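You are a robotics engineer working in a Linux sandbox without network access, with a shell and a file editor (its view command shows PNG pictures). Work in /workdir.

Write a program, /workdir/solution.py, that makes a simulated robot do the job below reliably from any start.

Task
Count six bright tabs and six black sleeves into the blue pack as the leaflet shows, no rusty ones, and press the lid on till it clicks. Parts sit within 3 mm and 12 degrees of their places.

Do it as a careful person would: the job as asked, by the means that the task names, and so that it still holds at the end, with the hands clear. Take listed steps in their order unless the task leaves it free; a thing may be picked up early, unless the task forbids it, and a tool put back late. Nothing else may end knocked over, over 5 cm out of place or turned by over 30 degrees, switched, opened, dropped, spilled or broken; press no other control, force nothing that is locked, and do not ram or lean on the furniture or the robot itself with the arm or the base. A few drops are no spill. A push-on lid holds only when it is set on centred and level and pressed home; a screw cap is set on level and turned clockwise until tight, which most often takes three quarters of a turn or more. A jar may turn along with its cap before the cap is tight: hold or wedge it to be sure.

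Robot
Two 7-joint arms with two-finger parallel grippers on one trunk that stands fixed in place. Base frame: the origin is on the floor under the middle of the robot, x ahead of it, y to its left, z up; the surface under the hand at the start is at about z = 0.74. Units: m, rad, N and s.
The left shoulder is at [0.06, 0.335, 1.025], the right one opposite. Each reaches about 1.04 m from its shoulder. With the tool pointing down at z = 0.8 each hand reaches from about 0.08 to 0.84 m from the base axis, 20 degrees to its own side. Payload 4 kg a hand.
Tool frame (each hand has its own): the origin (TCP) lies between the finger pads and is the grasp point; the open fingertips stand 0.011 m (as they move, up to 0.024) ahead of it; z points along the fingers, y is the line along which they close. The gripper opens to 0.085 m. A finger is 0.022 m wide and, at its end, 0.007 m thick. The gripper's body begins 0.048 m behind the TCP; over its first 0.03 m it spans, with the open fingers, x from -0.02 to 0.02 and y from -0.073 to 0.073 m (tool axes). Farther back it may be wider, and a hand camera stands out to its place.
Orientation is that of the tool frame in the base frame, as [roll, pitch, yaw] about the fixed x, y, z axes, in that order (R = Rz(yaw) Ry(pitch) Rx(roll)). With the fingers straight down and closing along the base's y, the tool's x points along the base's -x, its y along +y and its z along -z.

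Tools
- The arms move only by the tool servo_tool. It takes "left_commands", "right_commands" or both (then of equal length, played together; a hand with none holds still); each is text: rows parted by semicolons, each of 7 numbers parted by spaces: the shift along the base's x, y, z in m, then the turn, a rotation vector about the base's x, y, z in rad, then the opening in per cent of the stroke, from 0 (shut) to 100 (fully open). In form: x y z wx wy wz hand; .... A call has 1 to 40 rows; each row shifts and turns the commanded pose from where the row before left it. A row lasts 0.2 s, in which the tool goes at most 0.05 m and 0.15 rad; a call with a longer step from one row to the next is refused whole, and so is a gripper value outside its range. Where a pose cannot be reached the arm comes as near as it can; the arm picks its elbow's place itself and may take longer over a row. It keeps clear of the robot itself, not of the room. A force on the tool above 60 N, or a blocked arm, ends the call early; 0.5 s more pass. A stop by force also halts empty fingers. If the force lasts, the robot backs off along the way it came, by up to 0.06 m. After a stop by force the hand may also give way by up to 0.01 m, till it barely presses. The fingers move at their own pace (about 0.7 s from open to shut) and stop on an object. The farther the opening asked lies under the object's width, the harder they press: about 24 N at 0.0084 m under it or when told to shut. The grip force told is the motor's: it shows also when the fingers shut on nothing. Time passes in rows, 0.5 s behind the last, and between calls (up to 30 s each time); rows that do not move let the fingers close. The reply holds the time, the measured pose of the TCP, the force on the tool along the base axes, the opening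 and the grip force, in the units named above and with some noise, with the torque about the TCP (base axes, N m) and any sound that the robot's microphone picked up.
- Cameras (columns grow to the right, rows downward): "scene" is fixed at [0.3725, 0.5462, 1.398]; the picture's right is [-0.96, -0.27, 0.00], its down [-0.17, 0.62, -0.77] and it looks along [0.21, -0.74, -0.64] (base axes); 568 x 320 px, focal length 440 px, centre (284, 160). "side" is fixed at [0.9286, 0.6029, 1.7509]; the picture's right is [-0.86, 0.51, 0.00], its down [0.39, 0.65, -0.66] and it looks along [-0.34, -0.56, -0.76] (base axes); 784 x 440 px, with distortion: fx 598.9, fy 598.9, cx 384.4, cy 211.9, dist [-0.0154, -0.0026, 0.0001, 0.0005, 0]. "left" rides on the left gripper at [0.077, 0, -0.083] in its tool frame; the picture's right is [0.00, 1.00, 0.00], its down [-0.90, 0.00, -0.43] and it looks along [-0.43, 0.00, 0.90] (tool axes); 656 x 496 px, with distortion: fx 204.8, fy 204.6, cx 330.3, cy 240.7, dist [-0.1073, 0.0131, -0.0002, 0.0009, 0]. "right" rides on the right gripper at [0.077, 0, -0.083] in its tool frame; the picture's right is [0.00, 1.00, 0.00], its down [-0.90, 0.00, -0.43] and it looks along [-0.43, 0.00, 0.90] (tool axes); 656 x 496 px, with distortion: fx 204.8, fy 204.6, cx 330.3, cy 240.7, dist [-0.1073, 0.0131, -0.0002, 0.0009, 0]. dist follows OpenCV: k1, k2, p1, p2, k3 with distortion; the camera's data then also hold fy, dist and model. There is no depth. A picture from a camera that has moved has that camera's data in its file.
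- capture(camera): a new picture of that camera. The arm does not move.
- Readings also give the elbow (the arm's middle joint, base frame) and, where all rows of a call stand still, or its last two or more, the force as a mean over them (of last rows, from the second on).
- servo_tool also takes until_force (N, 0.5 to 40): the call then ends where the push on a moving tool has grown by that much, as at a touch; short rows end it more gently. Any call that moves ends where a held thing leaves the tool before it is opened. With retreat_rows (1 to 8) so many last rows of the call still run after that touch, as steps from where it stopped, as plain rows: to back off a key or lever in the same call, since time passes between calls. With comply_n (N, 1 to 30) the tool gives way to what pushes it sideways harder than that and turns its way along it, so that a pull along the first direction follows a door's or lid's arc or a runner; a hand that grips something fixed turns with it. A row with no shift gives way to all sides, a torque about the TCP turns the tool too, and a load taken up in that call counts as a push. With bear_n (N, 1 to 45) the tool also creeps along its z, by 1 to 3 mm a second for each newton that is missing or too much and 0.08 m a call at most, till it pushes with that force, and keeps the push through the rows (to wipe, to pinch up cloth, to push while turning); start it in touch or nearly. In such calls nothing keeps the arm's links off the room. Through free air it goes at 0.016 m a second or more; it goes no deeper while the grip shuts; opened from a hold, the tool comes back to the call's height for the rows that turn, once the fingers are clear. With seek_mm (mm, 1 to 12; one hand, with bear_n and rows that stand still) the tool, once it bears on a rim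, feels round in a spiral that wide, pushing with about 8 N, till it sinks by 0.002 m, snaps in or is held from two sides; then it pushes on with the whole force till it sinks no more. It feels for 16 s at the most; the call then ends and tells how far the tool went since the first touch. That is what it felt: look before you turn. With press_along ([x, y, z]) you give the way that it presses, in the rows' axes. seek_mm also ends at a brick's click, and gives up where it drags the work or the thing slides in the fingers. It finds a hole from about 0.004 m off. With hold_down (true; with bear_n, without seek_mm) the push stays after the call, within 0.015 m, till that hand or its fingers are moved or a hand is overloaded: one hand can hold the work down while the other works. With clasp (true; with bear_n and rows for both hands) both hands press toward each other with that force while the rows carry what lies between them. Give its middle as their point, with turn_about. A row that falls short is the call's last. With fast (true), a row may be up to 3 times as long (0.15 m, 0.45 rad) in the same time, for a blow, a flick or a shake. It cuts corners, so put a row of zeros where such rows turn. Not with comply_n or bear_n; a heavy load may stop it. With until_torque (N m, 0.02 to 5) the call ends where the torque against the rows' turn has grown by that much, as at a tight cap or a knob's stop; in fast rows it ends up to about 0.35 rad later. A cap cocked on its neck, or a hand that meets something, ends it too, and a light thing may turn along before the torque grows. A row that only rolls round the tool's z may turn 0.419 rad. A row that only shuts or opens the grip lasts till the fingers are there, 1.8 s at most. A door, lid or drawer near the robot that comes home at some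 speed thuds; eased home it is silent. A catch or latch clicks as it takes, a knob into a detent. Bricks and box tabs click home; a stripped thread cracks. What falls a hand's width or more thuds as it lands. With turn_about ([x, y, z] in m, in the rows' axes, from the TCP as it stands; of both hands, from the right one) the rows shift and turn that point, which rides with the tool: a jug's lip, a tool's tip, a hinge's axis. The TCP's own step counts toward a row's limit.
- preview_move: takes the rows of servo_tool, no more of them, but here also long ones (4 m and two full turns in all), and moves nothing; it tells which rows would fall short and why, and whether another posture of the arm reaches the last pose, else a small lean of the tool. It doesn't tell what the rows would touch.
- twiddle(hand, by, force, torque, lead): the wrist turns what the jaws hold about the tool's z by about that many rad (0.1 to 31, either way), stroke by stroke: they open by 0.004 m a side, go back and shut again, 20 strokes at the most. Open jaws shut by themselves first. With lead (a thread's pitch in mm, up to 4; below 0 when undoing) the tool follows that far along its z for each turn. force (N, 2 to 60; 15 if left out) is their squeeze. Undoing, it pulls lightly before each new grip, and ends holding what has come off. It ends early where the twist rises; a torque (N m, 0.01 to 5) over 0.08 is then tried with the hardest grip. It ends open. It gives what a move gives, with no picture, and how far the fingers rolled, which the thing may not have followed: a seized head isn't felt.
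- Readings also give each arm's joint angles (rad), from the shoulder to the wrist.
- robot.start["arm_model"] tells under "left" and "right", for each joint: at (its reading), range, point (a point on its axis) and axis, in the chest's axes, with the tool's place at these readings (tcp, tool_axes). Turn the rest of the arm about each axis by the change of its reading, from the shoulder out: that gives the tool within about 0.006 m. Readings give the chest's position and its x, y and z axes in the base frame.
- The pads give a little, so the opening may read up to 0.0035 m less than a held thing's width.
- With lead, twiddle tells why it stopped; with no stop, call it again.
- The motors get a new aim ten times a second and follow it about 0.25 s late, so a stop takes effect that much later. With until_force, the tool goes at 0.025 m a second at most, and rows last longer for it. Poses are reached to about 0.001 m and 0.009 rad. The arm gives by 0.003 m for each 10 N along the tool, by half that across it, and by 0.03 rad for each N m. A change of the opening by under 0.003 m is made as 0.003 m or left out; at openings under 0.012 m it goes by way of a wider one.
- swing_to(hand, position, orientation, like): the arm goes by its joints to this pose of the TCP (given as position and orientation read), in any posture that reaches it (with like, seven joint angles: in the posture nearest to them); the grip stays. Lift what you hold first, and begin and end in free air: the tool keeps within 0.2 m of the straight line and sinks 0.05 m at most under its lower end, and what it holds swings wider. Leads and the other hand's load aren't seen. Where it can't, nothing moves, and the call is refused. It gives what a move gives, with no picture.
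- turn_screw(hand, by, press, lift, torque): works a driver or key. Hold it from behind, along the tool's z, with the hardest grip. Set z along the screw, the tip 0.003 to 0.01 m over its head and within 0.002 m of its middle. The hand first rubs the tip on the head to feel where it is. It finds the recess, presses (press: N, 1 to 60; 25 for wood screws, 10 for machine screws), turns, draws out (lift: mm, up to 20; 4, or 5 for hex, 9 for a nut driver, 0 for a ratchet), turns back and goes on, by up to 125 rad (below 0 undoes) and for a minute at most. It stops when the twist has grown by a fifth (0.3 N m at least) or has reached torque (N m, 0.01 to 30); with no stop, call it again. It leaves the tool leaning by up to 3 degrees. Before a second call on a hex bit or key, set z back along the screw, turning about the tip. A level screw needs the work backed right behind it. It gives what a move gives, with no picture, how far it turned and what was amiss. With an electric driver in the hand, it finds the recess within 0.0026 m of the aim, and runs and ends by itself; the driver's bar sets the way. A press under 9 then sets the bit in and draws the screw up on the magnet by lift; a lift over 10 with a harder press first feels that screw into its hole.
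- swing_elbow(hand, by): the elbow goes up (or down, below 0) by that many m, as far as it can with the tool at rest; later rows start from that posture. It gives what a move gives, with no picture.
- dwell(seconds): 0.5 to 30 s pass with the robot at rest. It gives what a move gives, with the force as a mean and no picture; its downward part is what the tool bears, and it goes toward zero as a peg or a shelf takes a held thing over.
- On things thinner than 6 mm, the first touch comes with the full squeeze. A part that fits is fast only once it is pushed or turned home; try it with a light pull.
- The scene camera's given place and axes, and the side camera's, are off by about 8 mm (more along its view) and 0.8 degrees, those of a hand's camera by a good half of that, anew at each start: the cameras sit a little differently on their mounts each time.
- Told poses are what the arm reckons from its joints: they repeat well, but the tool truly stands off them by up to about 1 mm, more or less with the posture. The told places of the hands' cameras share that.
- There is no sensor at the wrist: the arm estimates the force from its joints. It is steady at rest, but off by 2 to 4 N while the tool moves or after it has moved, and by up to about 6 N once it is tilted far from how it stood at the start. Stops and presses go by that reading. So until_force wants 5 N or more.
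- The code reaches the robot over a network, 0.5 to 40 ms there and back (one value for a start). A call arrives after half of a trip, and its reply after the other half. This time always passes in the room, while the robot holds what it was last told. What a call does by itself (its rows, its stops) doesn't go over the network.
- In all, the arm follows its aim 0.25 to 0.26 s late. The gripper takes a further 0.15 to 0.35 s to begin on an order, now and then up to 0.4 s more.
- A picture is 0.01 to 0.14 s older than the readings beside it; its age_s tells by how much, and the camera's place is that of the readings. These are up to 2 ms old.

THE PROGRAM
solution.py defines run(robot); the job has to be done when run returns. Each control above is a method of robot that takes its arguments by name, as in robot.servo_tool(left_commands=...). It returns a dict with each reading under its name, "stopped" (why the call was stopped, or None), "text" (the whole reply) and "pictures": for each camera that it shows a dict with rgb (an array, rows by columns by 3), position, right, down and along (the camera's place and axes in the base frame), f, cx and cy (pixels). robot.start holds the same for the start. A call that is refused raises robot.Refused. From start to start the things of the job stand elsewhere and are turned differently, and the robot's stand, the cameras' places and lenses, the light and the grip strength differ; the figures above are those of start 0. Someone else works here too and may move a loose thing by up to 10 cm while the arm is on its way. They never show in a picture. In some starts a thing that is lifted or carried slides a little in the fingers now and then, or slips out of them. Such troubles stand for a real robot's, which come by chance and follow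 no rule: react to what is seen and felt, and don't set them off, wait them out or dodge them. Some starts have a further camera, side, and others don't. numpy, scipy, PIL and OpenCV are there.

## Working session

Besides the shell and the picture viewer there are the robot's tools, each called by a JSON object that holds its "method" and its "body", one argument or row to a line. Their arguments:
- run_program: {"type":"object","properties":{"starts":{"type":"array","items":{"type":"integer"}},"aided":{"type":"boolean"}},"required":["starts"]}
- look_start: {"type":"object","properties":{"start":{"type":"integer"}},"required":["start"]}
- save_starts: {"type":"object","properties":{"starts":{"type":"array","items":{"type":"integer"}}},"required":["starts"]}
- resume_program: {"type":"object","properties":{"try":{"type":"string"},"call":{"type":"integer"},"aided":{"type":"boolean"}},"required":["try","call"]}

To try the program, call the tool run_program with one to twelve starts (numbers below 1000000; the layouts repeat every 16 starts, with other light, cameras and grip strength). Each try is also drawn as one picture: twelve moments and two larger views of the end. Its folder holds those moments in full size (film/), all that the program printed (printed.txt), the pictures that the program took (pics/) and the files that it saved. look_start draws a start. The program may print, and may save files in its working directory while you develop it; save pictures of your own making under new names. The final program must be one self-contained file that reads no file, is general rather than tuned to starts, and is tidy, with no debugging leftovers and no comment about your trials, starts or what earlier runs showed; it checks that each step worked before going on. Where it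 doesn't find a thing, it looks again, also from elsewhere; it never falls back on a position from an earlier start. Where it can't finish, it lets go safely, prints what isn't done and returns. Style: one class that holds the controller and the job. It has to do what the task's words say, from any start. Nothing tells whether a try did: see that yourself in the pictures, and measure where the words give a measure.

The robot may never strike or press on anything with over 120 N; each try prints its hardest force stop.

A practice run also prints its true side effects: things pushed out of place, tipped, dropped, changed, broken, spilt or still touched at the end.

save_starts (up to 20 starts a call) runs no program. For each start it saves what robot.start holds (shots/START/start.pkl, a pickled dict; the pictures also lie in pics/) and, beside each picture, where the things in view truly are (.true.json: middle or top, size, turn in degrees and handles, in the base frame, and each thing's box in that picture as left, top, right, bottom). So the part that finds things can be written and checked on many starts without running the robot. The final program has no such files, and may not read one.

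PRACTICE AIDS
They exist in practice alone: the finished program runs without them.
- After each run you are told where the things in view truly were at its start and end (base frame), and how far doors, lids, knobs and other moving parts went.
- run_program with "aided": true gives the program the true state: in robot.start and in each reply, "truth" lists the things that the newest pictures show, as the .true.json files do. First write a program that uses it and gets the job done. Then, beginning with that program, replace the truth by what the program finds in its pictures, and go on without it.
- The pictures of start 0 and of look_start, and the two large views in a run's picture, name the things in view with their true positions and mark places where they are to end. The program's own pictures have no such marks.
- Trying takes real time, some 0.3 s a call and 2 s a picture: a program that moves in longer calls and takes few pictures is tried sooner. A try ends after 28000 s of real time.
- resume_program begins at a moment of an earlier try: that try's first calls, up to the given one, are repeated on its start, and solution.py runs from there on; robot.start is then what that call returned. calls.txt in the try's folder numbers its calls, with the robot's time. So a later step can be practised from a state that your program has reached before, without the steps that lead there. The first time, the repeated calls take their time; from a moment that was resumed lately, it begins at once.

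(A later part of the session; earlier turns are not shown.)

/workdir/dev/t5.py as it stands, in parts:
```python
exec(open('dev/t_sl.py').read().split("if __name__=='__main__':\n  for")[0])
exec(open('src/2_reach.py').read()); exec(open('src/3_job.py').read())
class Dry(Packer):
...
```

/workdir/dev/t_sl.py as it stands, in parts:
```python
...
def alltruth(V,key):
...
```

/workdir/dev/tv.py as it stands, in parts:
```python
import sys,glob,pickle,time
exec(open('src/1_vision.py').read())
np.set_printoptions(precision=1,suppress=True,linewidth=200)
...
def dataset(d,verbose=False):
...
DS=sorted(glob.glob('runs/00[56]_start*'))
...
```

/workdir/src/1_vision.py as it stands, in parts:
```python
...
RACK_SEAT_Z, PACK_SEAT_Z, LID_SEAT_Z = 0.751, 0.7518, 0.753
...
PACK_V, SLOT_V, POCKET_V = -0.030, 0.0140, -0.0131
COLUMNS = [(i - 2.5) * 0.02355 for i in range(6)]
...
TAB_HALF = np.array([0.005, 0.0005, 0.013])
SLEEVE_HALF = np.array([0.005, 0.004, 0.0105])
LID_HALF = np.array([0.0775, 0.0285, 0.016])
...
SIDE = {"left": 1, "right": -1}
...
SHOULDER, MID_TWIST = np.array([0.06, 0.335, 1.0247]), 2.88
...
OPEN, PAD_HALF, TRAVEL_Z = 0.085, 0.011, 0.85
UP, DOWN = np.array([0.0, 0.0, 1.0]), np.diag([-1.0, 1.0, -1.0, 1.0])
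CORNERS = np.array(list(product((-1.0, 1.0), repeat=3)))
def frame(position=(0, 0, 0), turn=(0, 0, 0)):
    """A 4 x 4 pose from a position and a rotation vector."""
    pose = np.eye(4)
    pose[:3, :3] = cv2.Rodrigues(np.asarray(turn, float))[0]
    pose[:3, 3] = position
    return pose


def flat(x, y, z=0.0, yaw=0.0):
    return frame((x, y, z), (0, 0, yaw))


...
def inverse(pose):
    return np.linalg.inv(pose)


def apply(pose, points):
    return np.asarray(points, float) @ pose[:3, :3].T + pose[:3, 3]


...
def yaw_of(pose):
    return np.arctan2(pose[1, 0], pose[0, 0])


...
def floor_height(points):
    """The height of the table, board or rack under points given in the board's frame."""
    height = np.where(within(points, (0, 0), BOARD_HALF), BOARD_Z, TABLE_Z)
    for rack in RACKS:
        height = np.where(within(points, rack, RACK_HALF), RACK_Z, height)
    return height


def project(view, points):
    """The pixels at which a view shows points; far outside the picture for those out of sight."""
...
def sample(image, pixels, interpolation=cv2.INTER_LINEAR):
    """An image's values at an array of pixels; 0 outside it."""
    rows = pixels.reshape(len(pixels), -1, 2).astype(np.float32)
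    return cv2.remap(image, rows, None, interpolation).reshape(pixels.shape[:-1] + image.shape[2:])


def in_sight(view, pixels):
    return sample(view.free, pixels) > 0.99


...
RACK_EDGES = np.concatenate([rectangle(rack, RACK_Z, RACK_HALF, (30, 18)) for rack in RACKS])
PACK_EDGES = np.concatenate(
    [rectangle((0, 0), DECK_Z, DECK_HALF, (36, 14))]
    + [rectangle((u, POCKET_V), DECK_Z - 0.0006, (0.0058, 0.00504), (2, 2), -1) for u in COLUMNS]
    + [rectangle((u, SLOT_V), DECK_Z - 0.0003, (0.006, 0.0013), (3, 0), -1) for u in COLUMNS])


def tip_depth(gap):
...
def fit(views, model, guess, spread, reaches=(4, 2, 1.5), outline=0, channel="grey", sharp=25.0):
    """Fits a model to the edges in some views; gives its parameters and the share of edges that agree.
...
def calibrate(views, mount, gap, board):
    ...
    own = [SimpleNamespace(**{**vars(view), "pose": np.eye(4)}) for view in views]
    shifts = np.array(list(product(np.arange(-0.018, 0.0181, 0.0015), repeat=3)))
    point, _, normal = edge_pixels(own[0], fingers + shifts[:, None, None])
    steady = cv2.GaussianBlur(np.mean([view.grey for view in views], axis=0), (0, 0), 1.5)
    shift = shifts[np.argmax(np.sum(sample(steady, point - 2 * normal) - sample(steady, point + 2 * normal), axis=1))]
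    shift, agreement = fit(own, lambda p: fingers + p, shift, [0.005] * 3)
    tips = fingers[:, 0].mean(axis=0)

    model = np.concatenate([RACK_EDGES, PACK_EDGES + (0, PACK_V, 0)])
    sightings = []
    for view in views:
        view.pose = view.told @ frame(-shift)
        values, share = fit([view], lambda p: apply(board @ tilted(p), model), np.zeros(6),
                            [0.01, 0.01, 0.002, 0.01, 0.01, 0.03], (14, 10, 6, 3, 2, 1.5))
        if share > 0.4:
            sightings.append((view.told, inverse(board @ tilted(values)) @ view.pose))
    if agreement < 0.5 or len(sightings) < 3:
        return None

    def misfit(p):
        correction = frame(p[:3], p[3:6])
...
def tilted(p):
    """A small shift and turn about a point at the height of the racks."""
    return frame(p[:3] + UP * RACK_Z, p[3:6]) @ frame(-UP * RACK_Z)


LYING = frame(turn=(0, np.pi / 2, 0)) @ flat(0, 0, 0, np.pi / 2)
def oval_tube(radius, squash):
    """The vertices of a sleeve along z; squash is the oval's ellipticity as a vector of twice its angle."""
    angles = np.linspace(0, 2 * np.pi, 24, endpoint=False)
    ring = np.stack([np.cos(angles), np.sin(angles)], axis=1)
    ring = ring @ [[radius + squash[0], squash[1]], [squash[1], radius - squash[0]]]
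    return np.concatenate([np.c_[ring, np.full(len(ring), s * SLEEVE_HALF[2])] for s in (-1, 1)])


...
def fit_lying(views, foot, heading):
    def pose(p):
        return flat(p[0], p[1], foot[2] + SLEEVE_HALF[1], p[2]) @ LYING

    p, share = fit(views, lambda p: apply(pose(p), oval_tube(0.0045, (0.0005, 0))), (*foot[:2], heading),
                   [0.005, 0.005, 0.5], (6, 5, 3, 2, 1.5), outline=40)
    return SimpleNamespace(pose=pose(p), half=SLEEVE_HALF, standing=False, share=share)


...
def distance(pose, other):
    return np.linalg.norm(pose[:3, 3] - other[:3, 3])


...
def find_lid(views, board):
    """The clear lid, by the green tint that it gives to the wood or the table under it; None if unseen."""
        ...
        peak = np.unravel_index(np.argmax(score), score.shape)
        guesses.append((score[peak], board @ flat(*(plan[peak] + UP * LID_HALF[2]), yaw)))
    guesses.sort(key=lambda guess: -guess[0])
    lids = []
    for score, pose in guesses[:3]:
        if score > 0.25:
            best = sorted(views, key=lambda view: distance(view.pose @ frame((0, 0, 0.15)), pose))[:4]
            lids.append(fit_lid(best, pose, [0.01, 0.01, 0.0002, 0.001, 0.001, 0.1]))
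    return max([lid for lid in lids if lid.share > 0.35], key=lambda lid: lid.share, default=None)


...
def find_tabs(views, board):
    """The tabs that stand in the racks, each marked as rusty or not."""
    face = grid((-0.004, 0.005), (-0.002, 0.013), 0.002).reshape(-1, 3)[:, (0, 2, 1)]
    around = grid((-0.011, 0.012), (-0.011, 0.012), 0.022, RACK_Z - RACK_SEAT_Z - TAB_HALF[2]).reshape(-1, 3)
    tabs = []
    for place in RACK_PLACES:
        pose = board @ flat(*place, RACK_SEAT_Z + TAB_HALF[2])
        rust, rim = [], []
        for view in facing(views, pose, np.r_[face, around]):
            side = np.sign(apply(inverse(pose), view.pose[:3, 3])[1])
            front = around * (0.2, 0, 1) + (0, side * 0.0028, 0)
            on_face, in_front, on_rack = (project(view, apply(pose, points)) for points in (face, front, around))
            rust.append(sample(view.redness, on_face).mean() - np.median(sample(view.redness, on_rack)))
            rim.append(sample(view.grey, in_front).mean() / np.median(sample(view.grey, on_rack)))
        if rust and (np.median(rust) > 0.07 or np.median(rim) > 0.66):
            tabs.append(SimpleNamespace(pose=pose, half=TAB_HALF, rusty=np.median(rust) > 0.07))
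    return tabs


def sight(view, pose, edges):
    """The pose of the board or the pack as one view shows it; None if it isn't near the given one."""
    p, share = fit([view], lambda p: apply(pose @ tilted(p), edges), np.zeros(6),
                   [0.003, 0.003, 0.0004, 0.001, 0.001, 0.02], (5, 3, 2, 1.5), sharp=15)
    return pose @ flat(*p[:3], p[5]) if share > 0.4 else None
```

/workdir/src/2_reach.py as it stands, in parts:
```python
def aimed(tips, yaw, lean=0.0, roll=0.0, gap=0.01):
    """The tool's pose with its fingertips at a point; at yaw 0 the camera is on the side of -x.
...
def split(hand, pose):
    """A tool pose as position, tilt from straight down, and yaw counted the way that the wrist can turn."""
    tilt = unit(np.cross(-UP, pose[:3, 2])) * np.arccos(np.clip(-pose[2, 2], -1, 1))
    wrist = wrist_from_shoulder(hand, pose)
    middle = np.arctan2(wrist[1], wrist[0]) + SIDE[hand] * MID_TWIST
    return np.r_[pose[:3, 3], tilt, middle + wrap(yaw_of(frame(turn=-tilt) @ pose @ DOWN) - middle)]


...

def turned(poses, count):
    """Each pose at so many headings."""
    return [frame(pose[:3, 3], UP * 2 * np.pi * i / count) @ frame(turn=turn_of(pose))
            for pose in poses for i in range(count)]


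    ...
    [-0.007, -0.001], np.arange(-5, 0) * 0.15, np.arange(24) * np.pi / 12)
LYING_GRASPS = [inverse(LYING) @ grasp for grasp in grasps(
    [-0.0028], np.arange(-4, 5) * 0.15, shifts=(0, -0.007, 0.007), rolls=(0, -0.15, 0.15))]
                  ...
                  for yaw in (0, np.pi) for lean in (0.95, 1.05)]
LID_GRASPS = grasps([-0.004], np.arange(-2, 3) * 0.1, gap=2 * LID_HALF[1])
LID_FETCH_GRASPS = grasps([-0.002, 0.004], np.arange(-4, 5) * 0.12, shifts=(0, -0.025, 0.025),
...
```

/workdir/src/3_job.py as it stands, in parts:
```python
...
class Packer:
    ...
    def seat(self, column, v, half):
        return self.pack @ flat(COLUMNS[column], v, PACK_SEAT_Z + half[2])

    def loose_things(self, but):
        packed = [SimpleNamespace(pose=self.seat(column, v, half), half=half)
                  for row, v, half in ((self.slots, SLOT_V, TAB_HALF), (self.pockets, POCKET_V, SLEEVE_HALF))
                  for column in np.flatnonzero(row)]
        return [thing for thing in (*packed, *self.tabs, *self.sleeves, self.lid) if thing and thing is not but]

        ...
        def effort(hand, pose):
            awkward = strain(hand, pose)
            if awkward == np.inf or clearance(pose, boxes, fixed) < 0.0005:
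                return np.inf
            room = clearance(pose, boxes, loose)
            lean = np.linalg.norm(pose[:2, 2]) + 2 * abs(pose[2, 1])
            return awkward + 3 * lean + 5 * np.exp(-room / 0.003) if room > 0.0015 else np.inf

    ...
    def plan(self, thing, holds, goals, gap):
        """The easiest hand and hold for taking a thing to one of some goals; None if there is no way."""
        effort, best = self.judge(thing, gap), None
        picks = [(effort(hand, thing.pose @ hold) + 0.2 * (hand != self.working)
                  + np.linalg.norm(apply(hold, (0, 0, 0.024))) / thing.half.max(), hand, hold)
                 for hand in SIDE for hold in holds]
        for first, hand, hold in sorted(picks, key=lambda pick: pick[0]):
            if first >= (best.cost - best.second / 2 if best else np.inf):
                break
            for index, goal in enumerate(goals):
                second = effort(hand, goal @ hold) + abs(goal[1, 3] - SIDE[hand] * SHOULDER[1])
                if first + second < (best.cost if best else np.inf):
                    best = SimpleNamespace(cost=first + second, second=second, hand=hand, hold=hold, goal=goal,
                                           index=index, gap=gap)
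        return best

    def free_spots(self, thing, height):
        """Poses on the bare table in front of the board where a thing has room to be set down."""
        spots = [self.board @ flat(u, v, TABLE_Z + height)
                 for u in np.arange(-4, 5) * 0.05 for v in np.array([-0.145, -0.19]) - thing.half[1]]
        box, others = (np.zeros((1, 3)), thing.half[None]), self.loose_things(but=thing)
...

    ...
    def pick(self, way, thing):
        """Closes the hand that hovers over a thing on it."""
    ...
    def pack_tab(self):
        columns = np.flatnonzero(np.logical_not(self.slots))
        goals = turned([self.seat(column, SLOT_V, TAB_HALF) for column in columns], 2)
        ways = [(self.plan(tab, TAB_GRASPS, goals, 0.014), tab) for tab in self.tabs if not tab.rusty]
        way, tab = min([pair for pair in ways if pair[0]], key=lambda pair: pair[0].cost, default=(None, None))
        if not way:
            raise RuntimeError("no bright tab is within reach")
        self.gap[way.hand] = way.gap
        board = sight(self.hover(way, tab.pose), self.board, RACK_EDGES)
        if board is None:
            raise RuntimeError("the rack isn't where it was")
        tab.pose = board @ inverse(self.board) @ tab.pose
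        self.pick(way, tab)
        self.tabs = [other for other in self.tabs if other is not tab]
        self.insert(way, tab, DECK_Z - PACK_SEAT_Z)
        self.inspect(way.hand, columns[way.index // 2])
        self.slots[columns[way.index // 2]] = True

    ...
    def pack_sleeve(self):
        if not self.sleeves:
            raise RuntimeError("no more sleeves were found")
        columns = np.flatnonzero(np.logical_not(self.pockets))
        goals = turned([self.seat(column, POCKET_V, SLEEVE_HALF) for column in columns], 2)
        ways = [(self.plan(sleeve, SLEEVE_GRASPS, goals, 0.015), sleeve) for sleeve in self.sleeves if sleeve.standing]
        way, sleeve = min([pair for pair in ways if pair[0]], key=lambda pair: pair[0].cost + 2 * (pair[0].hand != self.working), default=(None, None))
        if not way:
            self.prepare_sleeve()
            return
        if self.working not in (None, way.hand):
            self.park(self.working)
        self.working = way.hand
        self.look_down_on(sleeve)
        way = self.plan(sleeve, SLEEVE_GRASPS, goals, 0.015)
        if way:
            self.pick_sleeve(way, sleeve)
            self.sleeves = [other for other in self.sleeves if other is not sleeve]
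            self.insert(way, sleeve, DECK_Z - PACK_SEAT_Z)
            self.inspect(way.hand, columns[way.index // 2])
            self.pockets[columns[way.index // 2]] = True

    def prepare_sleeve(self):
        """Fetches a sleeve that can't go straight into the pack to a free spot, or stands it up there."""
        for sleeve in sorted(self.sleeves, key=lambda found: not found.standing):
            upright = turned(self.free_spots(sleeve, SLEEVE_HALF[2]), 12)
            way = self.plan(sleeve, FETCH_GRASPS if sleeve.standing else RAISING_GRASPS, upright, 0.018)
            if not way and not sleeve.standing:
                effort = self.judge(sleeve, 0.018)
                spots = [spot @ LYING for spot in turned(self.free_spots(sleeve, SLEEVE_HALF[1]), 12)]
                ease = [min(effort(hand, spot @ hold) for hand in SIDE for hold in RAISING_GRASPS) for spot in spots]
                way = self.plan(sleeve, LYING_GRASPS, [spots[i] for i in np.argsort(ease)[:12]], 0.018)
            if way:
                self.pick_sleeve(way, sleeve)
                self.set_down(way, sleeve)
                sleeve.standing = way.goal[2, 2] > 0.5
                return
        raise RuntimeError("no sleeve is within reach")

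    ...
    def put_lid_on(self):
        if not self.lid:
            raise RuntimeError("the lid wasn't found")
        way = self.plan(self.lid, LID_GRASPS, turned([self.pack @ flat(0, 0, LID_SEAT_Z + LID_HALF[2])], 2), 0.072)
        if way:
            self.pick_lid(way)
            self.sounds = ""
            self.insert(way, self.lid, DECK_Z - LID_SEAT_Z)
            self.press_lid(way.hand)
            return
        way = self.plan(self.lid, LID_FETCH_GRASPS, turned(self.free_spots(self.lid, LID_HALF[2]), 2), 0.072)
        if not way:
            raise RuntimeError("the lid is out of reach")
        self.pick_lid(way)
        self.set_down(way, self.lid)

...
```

```bash
cd /workdir && cat > dev/t6.py <<'EOF'
exec(open('dev/t_sl.py').read().split("if __name__=='__main__':\n  for")[0])
ims=[]
for d in DS:
    V,board=dataset(d); T=alltruth(V,'sleeve')
    for t in T:
        if t['tilt']>20:
            c=np.array(t['centre']); print(d[-2:],t,apply(inverse(board),c)*1000)
            vs=sorted([v for v in V.values() if in_sight(v,project(v,c[None]))[0]],key=lambda v:np.linalg.norm(v.pose[:3,3]-c))[:4]
            foot=c.copy(); foot[2]=floor_height(apply(inverse(board),c))
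            s=max([fit_lying(vs,foot,h) for h in np.arange(4)*np.pi/4],key=lambda s:s.share); print('   ',s.share,(s.pose[:3,3]-c)*1000,np.degrees(yaw_of(s.pose@inverse(LYING))),[round(fit_lying([v],foot,yaw_of(s.pose@inverse(LYING))).share,2) for v in vs])
            for a in vs:
                px=project(a,c); im=cv2.resize(cv2.getRectSubPix(a.rgb,(60,60),tuple(px)),None,fx=4,fy=4,interpolation=cv2.INTER_CUBIC)[:,:,::-1].copy()
                q=(project(a,apply(s.pose,oval_tube(.0045,(.0005,0))))-px+30)*4; cv2.polylines(im,[cv2.convexHull(q.astype(np.int32))],True,(0,255,0)); ims.append(im)
while len(ims)%8: ims.append(ims[0]*0)
cv2.imwrite('dev/a.png',(255*(np.vstack([np.hstack(ims[i:i+8]) for i in range(0,len(ims),8)])/255.)**.6).astype(np.uint8))
EOF
python3 dev/t6.py | sed "s/np.float32//g; s/'name': 'black plastic sleeve', //"
```

```text
11 {'centre': [0.576, 0.156, 0.745], 'size': [0.01, 0.008, 0.021], 'yaw': 98.0, 'tilt': 90, 'foot_top_z': [0.74, 0.75]} [-148.2 -121.1  745. ]
    0.5806222579441964 [ 0.6  1.5 -1. ] -10.116780966900313 [np.float64(0.56), np.float64(0.55), np.float64(0.58), np.float64(0.62)]
t9 {'centre': [0.572, -0.122, 0.744], 'size': [0.01, 0.008, 0.021], 'yaw': 76.0, 'tilt': 90, 'foot_top_z': [0.738, 0.751]} [  -3.4 -121.2  744. ]
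    0.6554546386003495 [-0.1  0.6  0. ] 165.47393203038183 [np.float64(0.54), np.float64(0.55), np.float64(0.59), np.float64(0.95)]
20 {'centre': [0.835, 0.04, 0.744], 'size': [0.01, 0.008, 0.021], 'yaw': 83.0, 'tilt': 90, 'foot_top_z': [0.74, 0.748]} [-176.2  122.1  744. ]
    0.7567683351691812 [-0.4 -0.1  0. ] -6.47606548824935 [np.float64(0.7), np.float64(0.97), np.float64(0.97), np.float64(0.74)]
23 {'centre': [0.545, -0.014, 0.744], 'size': [0.01, 0.008, 0.021], 'yaw': 93.0, 'tilt': 90, 'foot_top_z': [0.738, 0.751]} [ -75.  -122.4  744. ]
    0.5912601254414767 [0.6 0.4 0. ] 2.4717561526530423 [np.float64(0.55), np.float64(0.82), np.float64(0.47), np.float64(0.61)]
28 {'centre': [0.836, 0.085, 0.744], 'size': [0.01, 0.008, 0.021], 'yaw': 90.0, 'tilt': 90, 'foot_top_z': [0.738, 0.751]} [-70.8 121.7 744. ]
    0.5410571980988607 [ 0.4 -0.3  0. ] -1.4246059055101525 [np.float64(0.5), np.float64(0.94), np.float64(0.56), np.float64(0.6)]
28 {'centre': [0.769, -0.269, 0.744], 'size': [0.01, 0.008, 0.021], 'yaw': 10.0, 'tilt': 90, 'foot_top_z': [0.738, 0.751]} [281.5  46.3 744. ]
    0.6656995845958591 [-0.   0.2  0. ] 100.42236939204476 [np.float64(0.81), np.float64(0.75), np.float64(0.55), np.float64(0.85)]
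31 {'centre': [0.581, -0.373, 0.744], 'size': [0.01, 0.008, 0.021], 'yaw': -155.0, 'tilt': 90, 'foot_top_z': [0.74, 0.748]} [281.8 -32.1 744. ]
    0.8720321847125888 [-0.7  0.2  0. ] 114.57192562182941 [np.float64(0.93), np.float64(0.93), np.float64(0.75), np.float64(0.9)]
```

View /workdir/dev/a.png

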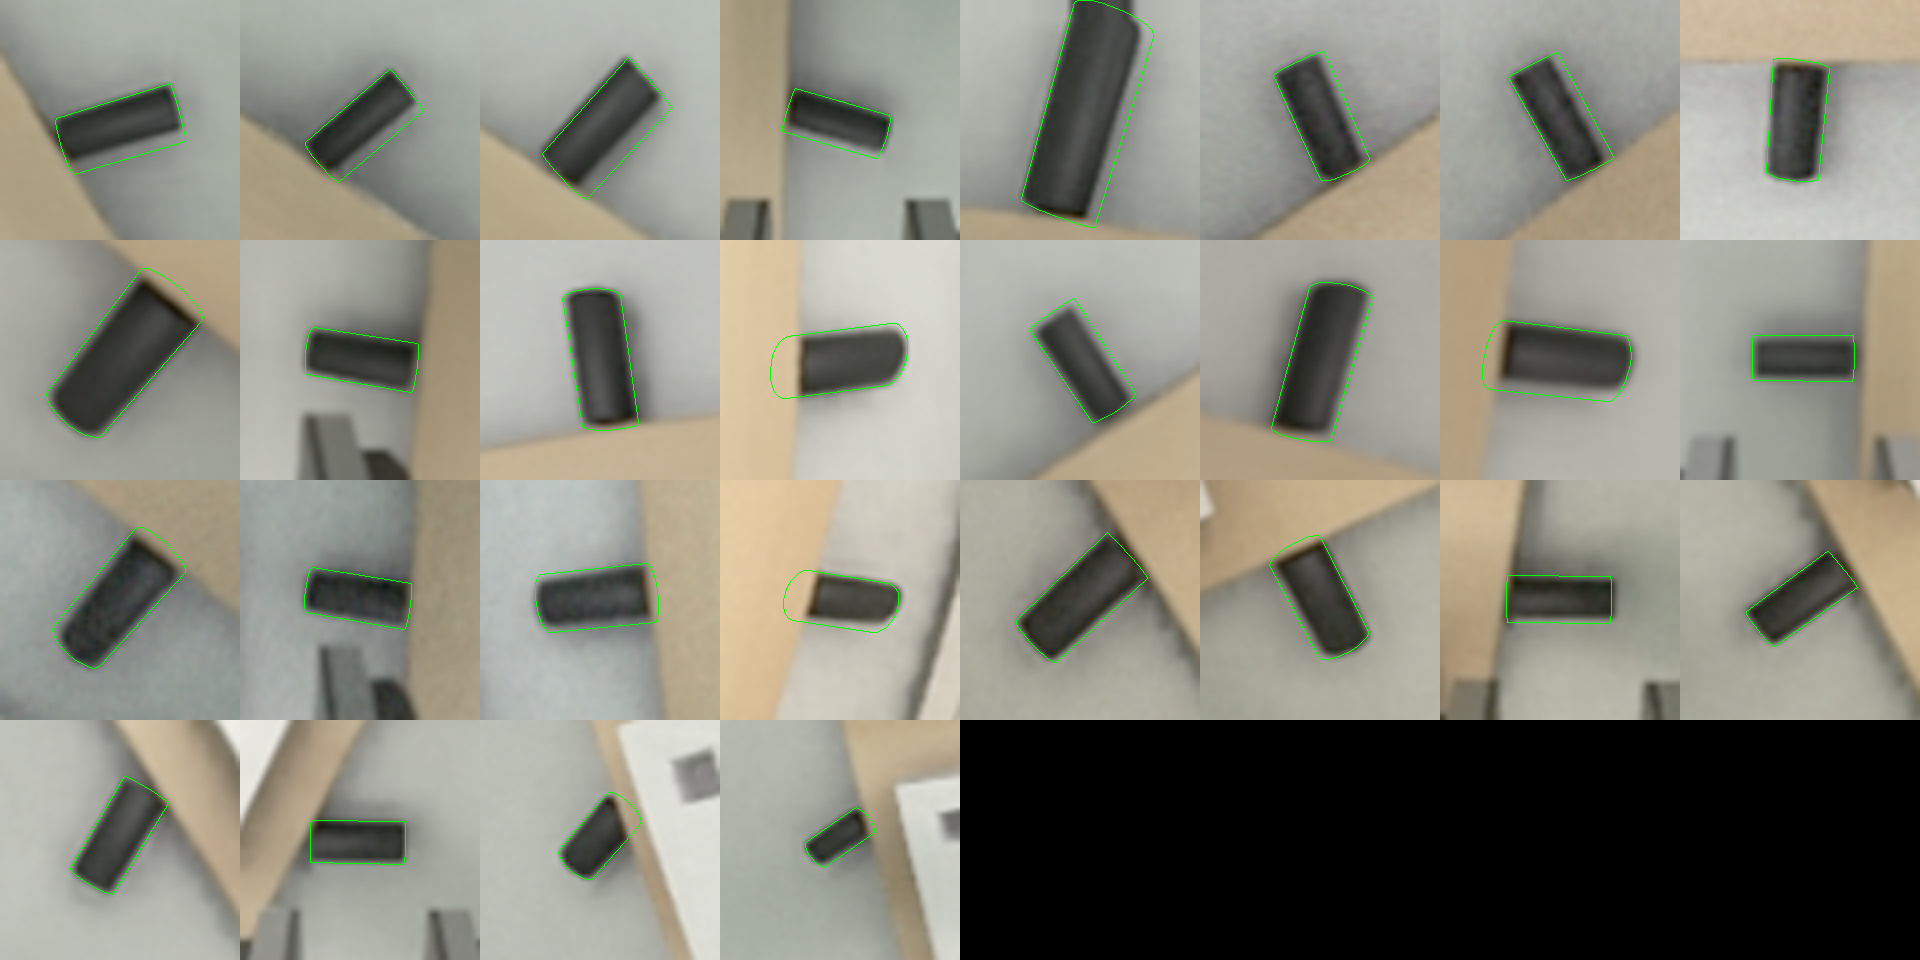

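```bash
cd /workdir && python3 - <<'EOF'
s=open('src/1_vision.py').read()
s=s.replace("""oval_tube(0.0045, (0.0005, 0))), (*foot[:2], heading),
                   [0.005, 0.005, 0.5], (6, 5, 3, 2, 1.5), outline=40)""","""oval_tube(0.0044, (p[3], 0))), (*foot[:2], heading, 0),
                   [0.005, 0.005, 0.5, 0.0005], (6, 5, 3, 2, 2), outline=40)""")
open('src/1_vision.py','w').write(s)
s=open('src/2_reach.py').read()
a=s.index('LYING_GRASPS ='); b=s.index('LID_GRASPS =')
s=s[:a]+'''LYING_GRASPS = low_grasps(np.arange(-5, 3) * 0.15, (0, -0.005, 0.005, -0.01, 0.01), (0, -0.1, 0.1))
RAISING_GRASPS = low_grasps((0.95, 1.05), [0.0055], [0])
'''+s[b:]
s=s.replace('''def turned(''','''def low_grasps(leans, shifts, rolls):
    """Tool poses in a lying sleeve's frame, with the lowest part of the pads just above the floor."""
    return [inverse(LYING) @ flat(0, 0, 0, yaw) @ aimed((shift, 0, 0.017 * abs(roll) - 0.003), 0, lean, roll)
            @ frame((np.sign(lean) * PAD_HALF, 0, 0))
            for yaw, lean, shift, roll in product((0, np.pi), leans, shifts, rolls)
            if lean == 0 or shift * np.sign(lean) > -0.008]


def turned(''')
open('src/2_reach.py','w').write(s)
s=open('src/3_job.py').read()
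s=s.replace('''        for first, hand, hold in sorted(picks, key=lambda pick: pick[0]):
            if first >= (best.cost - best.second / 2 if best else np.inf):
                break
            for index, goal in enumerate(goals):
                second = effort(hand, goal @ hold) + abs(goal[1, 3] - SIDE[hand] * SHOULDER[1])
                if first + second < (best.cost if best else np.inf):
                    best = SimpleNamespace(cost=first + second, second=second, hand=hand, hold=hold, goal=goal,
                                           index=index, gap=gap)
        return best
''','''        for first, hand, hold in sorted(picks, key=lambda pick: pick[0]):
            if first >= (best.first + 0.5 if best else np.inf):
                break
            for goal in goals[hand]:
                cost = first + effort(hand, goal @ hold)
                if cost < (best.cost if best else np.inf):
                    best = SimpleNamespace(cost=cost, first=first, hand=hand, hold=hold, goal=goal, gap=gap)
        return best
''')
s=s.replace('''    def loose_things(''','''    def next_seats(self, row, v, half):
        """For each hand, the empty place of a row that is nearest to its side, both ways round."""
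        empty = np.flatnonzero(np.logical_not(row))
        return {"left": turned([self.seat(empty[0], v, half)], 2), "right": turned([self.seat(empty[-1], v, half)], 2)}

    def column_of(self, pose):
        return np.argmin(np.abs(np.subtract(COLUMNS, (inverse(self.pack) @ pose)[0, 3])))

    def loose_things(''')
s=s.replace('''        columns = np.flatnonzero(np.logical_not(self.slots))
        goals = turned([self.seat(column, SLOT_V, TAB_HALF) for column in columns], 2)
''','''        goals = self.next_seats(self.slots, SLOT_V, TAB_HALF)
''').replace('''        columns = np.flatnonzero(np.logical_not(self.pockets))
        goals = turned([self.seat(column, POCKET_V, SLEEVE_HALF) for column in columns], 2)
''','''        goals = self.next_seats(self.pockets, POCKET_V, SLEEVE_HALF)
''').replace("columns[way.index // 2]","self.column_of(way.goal)")
s=s.replace("upright = turned(self.free_spots(sleeve, SLEEVE_HALF[2]), 12)","upright = dict.fromkeys(SIDE, turned(self.free_spots(sleeve, SLEEVE_HALF[2]), 12))")
s=s.replace("[spots[i] for i in np.argsort(ease)[:12]]","dict.fromkeys(SIDE, [spots[i] for i in np.argsort(ease)[:12]])")
s=s.replace("turned([self.pack @ flat(0, 0, LID_SEAT_Z + LID_HALF[2])], 2)","dict.fromkeys(SIDE, turned([self.pack @ flat(0, 0, LID_SEAT_Z + LID_HALF[2])], 2))")
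s=s.replace("turned(self.free_spots(self.lid, LID_HALF[2]), 2)","dict.fromkeys(SIDE, turned(self.free_spots(self.lid, LID_HALF[2]), 2))")
open('src/3_job.py','w').write(s)
EOF
python3 dev/t5.py | sed 's/:[0-9.]*>/>/g'; cat > dev/t7.py <<'EOF'
src=open('dev/t_sl.py').read().split("if __name__=='__main__':\n  for")[0]; exec(src)
exec(open('src/1_vision.py').read().replace("        if rust and (","        print(np.round(np.median(rim),2),end=' ')\n        if rust and (").replace("    return max([lid for","    print([(round(g[0],2),round(l.share,2)) for g,l in zip(guesses,lids)]); return max([lid for"))
for d in DS:
    V,board=dataset(d); vs=[v for v in V.values() if v.name.startswith(('sur','lid_a')) or v.name[-2:] in('_0','_3') and v.name[:3]=='cal']
    print(d[-2:],end=' '); find_tabs(vs,board); find_lid(vs,board)
EOF
python3 dev/t7.py | sed 's/np.float[0-9]*//g'
```

```text
t0 bRbbbbRb 6 Tr0>5 Tr0>4 Tl0>0 Tl0>1 Tl0>2 Tr0>3 Sr0>5 Sr0>4 Sr0>3 Sl0>0 Sl6>1 Sr17>stage Sr0>2 LIDr0>2 1
11 bRbbbbRb 6 Tl0>0 Tl0>1 Tr0>5 Tr0>4 Tl0>2 Tr6>3 Sr0>5 Sr0>4 Sl0>0 Sl0>1 Sr26>stage Sr0>3 Lyl0>stage Lyr54>stage Sr0>2 LIDr0>2 1
t9 bRbbbbRb 6 Tr0>5 Tr0>4 Tr0>3 Tr0>2 Tl11>0 Tr17>1 Sr0>5 Sr0>4 Sr0>3 Sr0>2 Sl6>0 Lyr0>stage Lyl54>stage Sr0>1 LIDr5>stage LIDr0>2 1
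17 bRbbbbRb 5 Tr0>5 Tl0>0 Tl0>1 Tr0>4 Tr0>3 Tl0>2 Sl0>0 Sl0>1 Sl0>2 Sr0>5 Sr0>4 LIDl6>3 0
18 bRbbbbRb 6 Tr0>5 Tl0>0 Tl0>1 Tr0>4 Tr0>3 Tr0>2 Sr0>5 Sr0>4 Sr0>3 Sr0>2 Sr6>1 Sl0>0 LIDr0>3 1
19 bRbbRb 6 Tl0>0 Tr0>5 Tl0>1 Tl0>2 !! no bright tab is within reach 0
20 bRbbbRb 6 Tr0>5 Tr0>4 Tr0>3 Tl11>0 Tl17>1 !! no bright tab is within reach 0
21 bRbbbbRb 6 Tl0>0 Tr0>5 Tr0>4 Tl0>1 Tl0>2 Tr0>3 Sr0>5 Sr0>4 Sr6>3 Sl0>0 Sl0>1 Sl17>stage Sl0>2 !! the lid wasn't found 1
23 bRbbbbRb 6 Tr0>5 Tr0>4 Tl0>0 Tr0>3 Tr0>2 Tl0>1 Sl0>0 Sl0>1 Sr0>5 Sr0>4 Sr6>3 Lyr0>stage Lyr0>stage Lyr0>stage Lyr0>stage Lyr0>stage Lyr0>stage Lyr0>stage Lyr0>stage Lyr0>stage Lyr0>stage Lyr0>stage Lyr0>stage Lyr0>stage Lyr0>stage 3
24 bRbbbbRb 6 Tr0>5 Tr0>4 Tl0>0 Tl6>1 Tl6>2 !! no bright tab is within reach 0
26 bRbbbbRb 6 Tr0>5 Tr0>4 Tr0>3 Tr0>2 Tl11>0 Tl11>1 Sl6>0 Sr0>5 Sr0>4 Sr0>3 Sr0>2 Sl11>1 !! the lid wasn't found 0
28 bRbbbbRb 6 Tl0>0 Tr0>5 Tr0>4 Tl0>1 Tr6>3 Tl0>2 Sl0>0 Sl0>1 Sr0>5 Sr0>4 Lyl26>stage Lyl54>stage Sl0>2 Lyr0>stage Lyl54>stage Sl0>3 LIDl5>stage LIDl0>2 1
29 bRbbbbRb 6 Tl0>0 Tr0>5 Tr0>4 Tl0>1 Tl0>2 Tr0>3 Sr0>5 Sr0>4 Sr0>3 Sr6>2 Sl0>0 Sl6>1 LIDr14>stage LIDr0>3 1
30 bRbbbbRb 6 Tr0>5 Tl0>0 Tr0>4 Tr0>3 Tr0>2 Tl0>1 Sl0>0 Sl0>1 Sl0>2 Sr0>5 Sr0>4 Sr0>3 LIDr0>2 0
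31 bRbbbbRb 6 Tr0>5 Tr0>4 Tl0>0 Tr0>3 Tr0>2 Tl0>1 Sl0>0 Sl0>1 Sl11>2 Sr0>5 Sr0>4 Lyr0>stage Lyr54>stage Sr0>3 LIDr0>2 1
t0 0.77 0.32 0.83 0.89 0.44 0.85 0.48 0.46 0.76 0.75 0.45 0.8 0.47 0.82 [((0.69), (0.3)), ((0.68), (0.31)), ((0.67), (0.59))]
11 0.86 0.33 0.83 0.88 0.45 0.89 0.47 0.39 0.82 0.81 0.37 0.82 0.42 0.83 [((0.53), (0.43)), ((0.52), (0.43)), ((0.51), (0.34))]
t9 0.83 0.37 0.81 0.85 0.36 0.85 0.52 0.45 0.84 0.86 0.47 0.79 0.44 0.79 [((0.75), (0.37)), ((0.75), (0.31)), ((0.74), (0.41))]
17 0.85 0.5 0.82 0.74 0.47 0.86 0.49 0.48 0.78 0.76 0.46 0.64 0.48 0.79 [((0.78), (0.86)), ((0.78), (0.85)), ((0.77), (0.85))]
18 0.8 0.51 0.78 0.88 0.45 0.86 0.48 0.44 0.75 0.77 0.43 0.73 0.44 0.82 [((0.75), (0.76)), ((0.74), (0.76)), ((0.74), (0.76))]
19 0.83 0.5 0.79 0.77 0.48 0.85 0.5 0.49 0.52 0.52 0.48 0.84 0.56 0.89 [((0.4), (0.48)), ((0.39), (0.58)), ((0.39), (0.59))]
20 0.85 0.35 0.85 0.87 0.38 0.85 0.52 0.44 0.65 0.71 0.46 0.82 0.42 0.85 [((0.69), (0.81)), ((0.68), (0.55)), ((0.67), (0.36))]
21 0.83 0.35 0.83 0.86 0.37 0.83 0.5 0.44 0.79 0.81 0.48 0.8 0.45 0.82 [((0.78), (0.31)), ((0.75), (0.23)), ((0.74), (0.24))]
23 0.79 0.35 0.8 0.86 0.42 0.83 0.5 0.42 0.87 0.86 0.47 0.78 0.54 0.85 [((0.67), (0.8)), ((0.67), (0.27)), ((0.63), (0.26))]
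24 0.83 0.34 0.77 0.85 0.37 0.86 0.49 0.45 0.86 0.87 0.46 0.8 0.44 0.85 [((0.79), (0.83)), ((0.76), (0.33)), ((0.75), (0.82))]
26 0.84 0.38 0.82 0.84 0.41 0.82 0.5 0.48 0.7 0.66 0.47 0.79 0.47 0.85 [((0.59), (0.27)), ((0.59), (0.3)), ((0.58), (0.29))]
28 0.78 0.35 0.81 0.84 0.46 0.83 0.35 0.45 0.76 0.74 0.46 0.76 0.5 0.81 [((0.82), (0.61)), ((0.79), (0.62)), ((0.76), (0.4))]
29 0.76 0.46 0.76 0.85 0.42 0.9 0.43 0.45 0.75 0.76 0.46 0.72 0.43 0.73 [((0.59), (0.83)), ((0.58), (0.24)), ((0.57), (0.21))]
30 0.83 0.5 0.79 0.83 0.44 0.87 0.5 0.45 0.75 0.72 0.52 0.61 0.44 0.76 [((0.66), (0.6)), ((0.62), (0.61)), ((0.61), (0.61))]
31 0.82 0.48 0.73 0.76 0.44 0.87 0.47 0.42 0.77 0.79 0.39 0.7 0.44 0.78 [((0.62), (0.8)), ((0.61), (0.2)), ((0.61), (0.17))]
```

```bash
cd /workdir && cat > dev/t8.py <<'EOF'
exec(open('dev/t_sl.py').read().split("if __name__=='__main__':\n  for")[0])
ims=[]
for d in DS:
    if d[-2:] not in ('21','26','11','19'): continue
    V,board=dataset(d); t=alltruth(V,'lid')[0]; P=flat(*t['centre'],np.radians(t['yaw']))
    for n in ('lid_a','lid_b'):
        a=V[n]; px=project(a,np.array(t['centre']))
        q=project(a,apply(P,CORNERS*LID_HALF)); 
        red=cv2.applyColorMap(np.clip((a.redness-np.median(a.redness)+.1)/.35*255,0,255).astype(np.uint8),cv2.COLORMAP_TURBO)
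        for im in (a.rgb[:,:,::-1].copy(),red):
            for p in q: cv2.circle(im,tuple(p.round().astype(int)),1,(0,0,255))
            ims.append(cv2.resize(cv2.getRectSubPix(im,(260,220),tuple(px-(0,15))),None,fx=1.5,fy=1.5,interpolation=cv2.INTER_CUBIC))
cv2.imwrite('dev/a.png',np.vstack([np.hstack(ims[i:i+4]) for i in range(0,len(ims),4)]))
EOF
python3 dev/t8.py
```

```text
(no output)
```

View /workdir/dev/a.png

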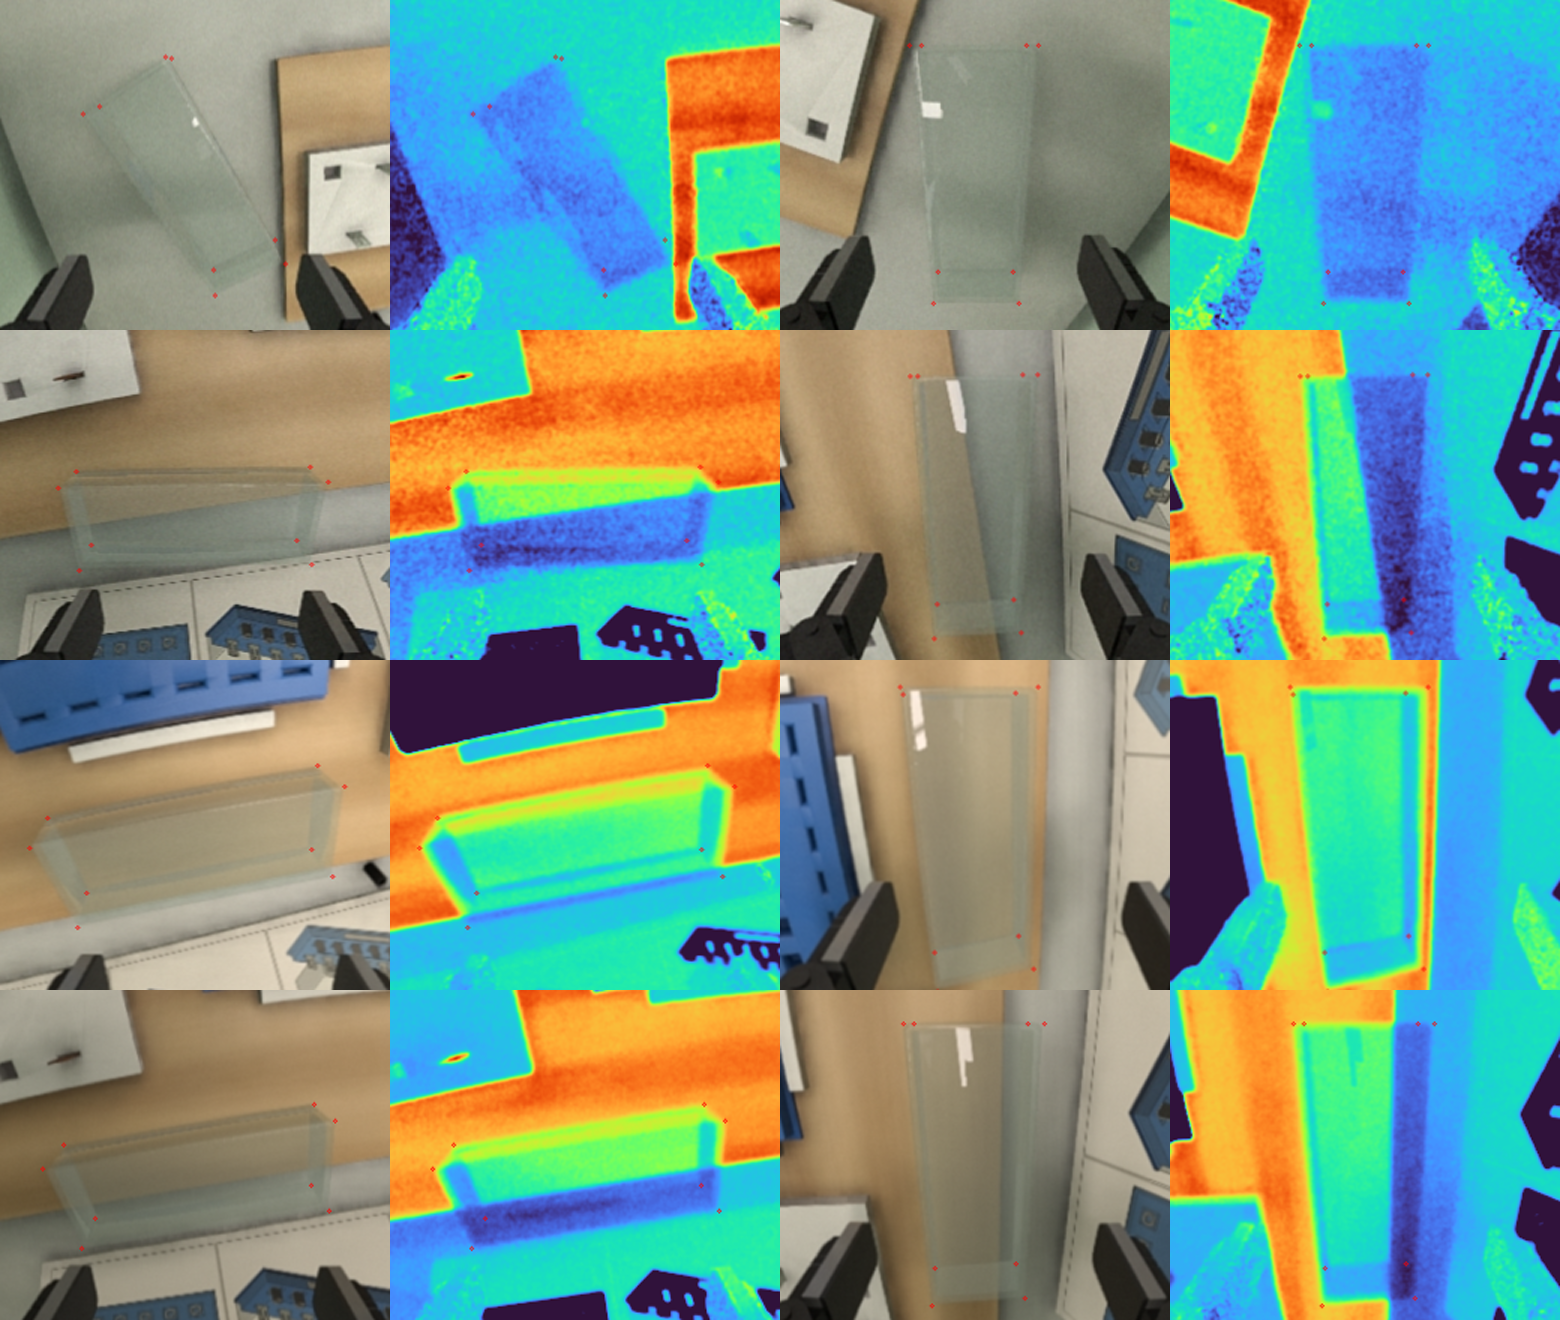

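```bash
cd /workdir && python3 - <<'EOF'
s=open('src/1_vision.py').read()
a=s.index('def sight(')
s=s[:a]+'''def sight(view, pose, edges):
    """The pose of the board or the pack as one view shows it; None if it isn't near the given one."""
    p, share = fit([view], lambda p: apply(pose @ tilted(p), edges), np.zeros(6),
                   [0.003, 0.003, 0.0004, 0.001, 0.001, 0.02], (5, 3, 2, 1.5), sharp=15)
    return pose @ flat(*p[:3], p[5]) if share > 0.4 else None


def registered(views, board):
    """The views, each shifted so that it shows the board at the same pose."""
    sightings = [(view, sight(view, board, BOARD_EDGES)) for view in views]
    return [view if seen is None else SimpleNamespace(**{**vars(view), "pose": board @ inverse(seen) @ view.pose})
            for view, seen in sightings]
'''
s=s.replace('''    model = np.concatenate([RACK_EDGES, PACK_EDGES + (0, PACK_V, 0)])
''','').replace("apply(board @ tilted(p), model)","apply(board @ tilted(p), BOARD_EDGES)")
s=s.replace('''(3, 0), -1) for u in COLUMNS])
''','''(3, 0), -1) for u in COLUMNS])
BOARD_EDGES = np.concatenate([RACK_EDGES, PACK_EDGES + (0, PACK_V, 0)])
''')
open('src/1_vision.py','w').write(s)
EOF
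cat > dev/t9.py <<'EOF'
exec(open('dev/t_sl.py').read().split("if __name__=='__main__':\n  for")[0])
A=[]
for d in DS:
    V,board=dataset(d); t=alltruth(V,'lid')[0]; c=np.array(t['centre']); P=flat(c[0],c[1],floor_height(apply(inverse(board),c)),np.radians(t['yaw']))
    vs=registered(sorted(V.values(),key=lambda v:distance(v.pose@frame((0,0,.15)),P))[:8],board)
    q=CORNERS[::2]*(1,1,0)
    def m(p): return apply(P@flat(p[0],p[1],0,p[2]),np.r_[q*(p[3],p[4],0)+UP*p[5],q*(p[6],p[7],0)])
    p,sh=fit(vs,m,[0,0,0,.0755,.0265,.032,.0765,.0275],[.002,.002,.01,.002,.002,.0002,.002,.002],(3,2,2,2),outline=140,channel='redness',sharp=.016); A.append(p*1000); print(d[-2:],p*1000,round(sh,2))
print(np.median(A,0))
EOF
python3 dev/t9.py
```

```text
t0 [ 0.3 -0.2  4.2 75.9 28.  31.6 76.1 27.6] 0.73
11 [ 0.8  1.7 -5.3 77.1 26.6 31.9 78.3 27.5] 0.48
t9 [-0.1 -0.4 -3.8 77.  27.9 31.5 76.9 27.4] 0.82
17 [ 1.2  0.3  0.1 76.7 27.8 32.  77.5 27.3] 0.87
18 [-0.  -0.2  0.3 76.7 27.8 31.6 77.2 27.6] 0.83
19 [-0.8 -0.7 -5.2 76.9 28.8 32.2 77.  27.6] 0.66
20 [-0.   0.1 -3.7 76.5 28.  32.  77.7 27.2] 0.86
21 [ 0.2  0.2 -9.3 76.8 26.3 31.8 78.1 28.5] 0.83
23 [ 0.2  0.5  4.6 76.9 27.  31.6 77.1 28.6] 0.85
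24 [ 0.1  0.1 -3.1 77.2 27.  31.4 77.  29. ] 0.88
26 [ 0.8 -0.8  3.7 77.  26.7 31.6 77.6 28.6] 0.9
28 [-0.3  0.3  9.1 76.1 26.9 32.  76.7 28.3] 0.67
29 [-0.4  0.4 -9.2 76.8 27.9 31.6 77.2 27.9] 0.83
30 [-0.1 -0.4 -2.4 77.  28.2 31.3 77.7 27.5] 0.73
31 [ 0.1  0.3  2.9 76.7 27.9 32.  77.4 27.8] 0.86
[ 0.1  0.1 -2.4 76.8 27.8 31.6 77.2 27.6]
```

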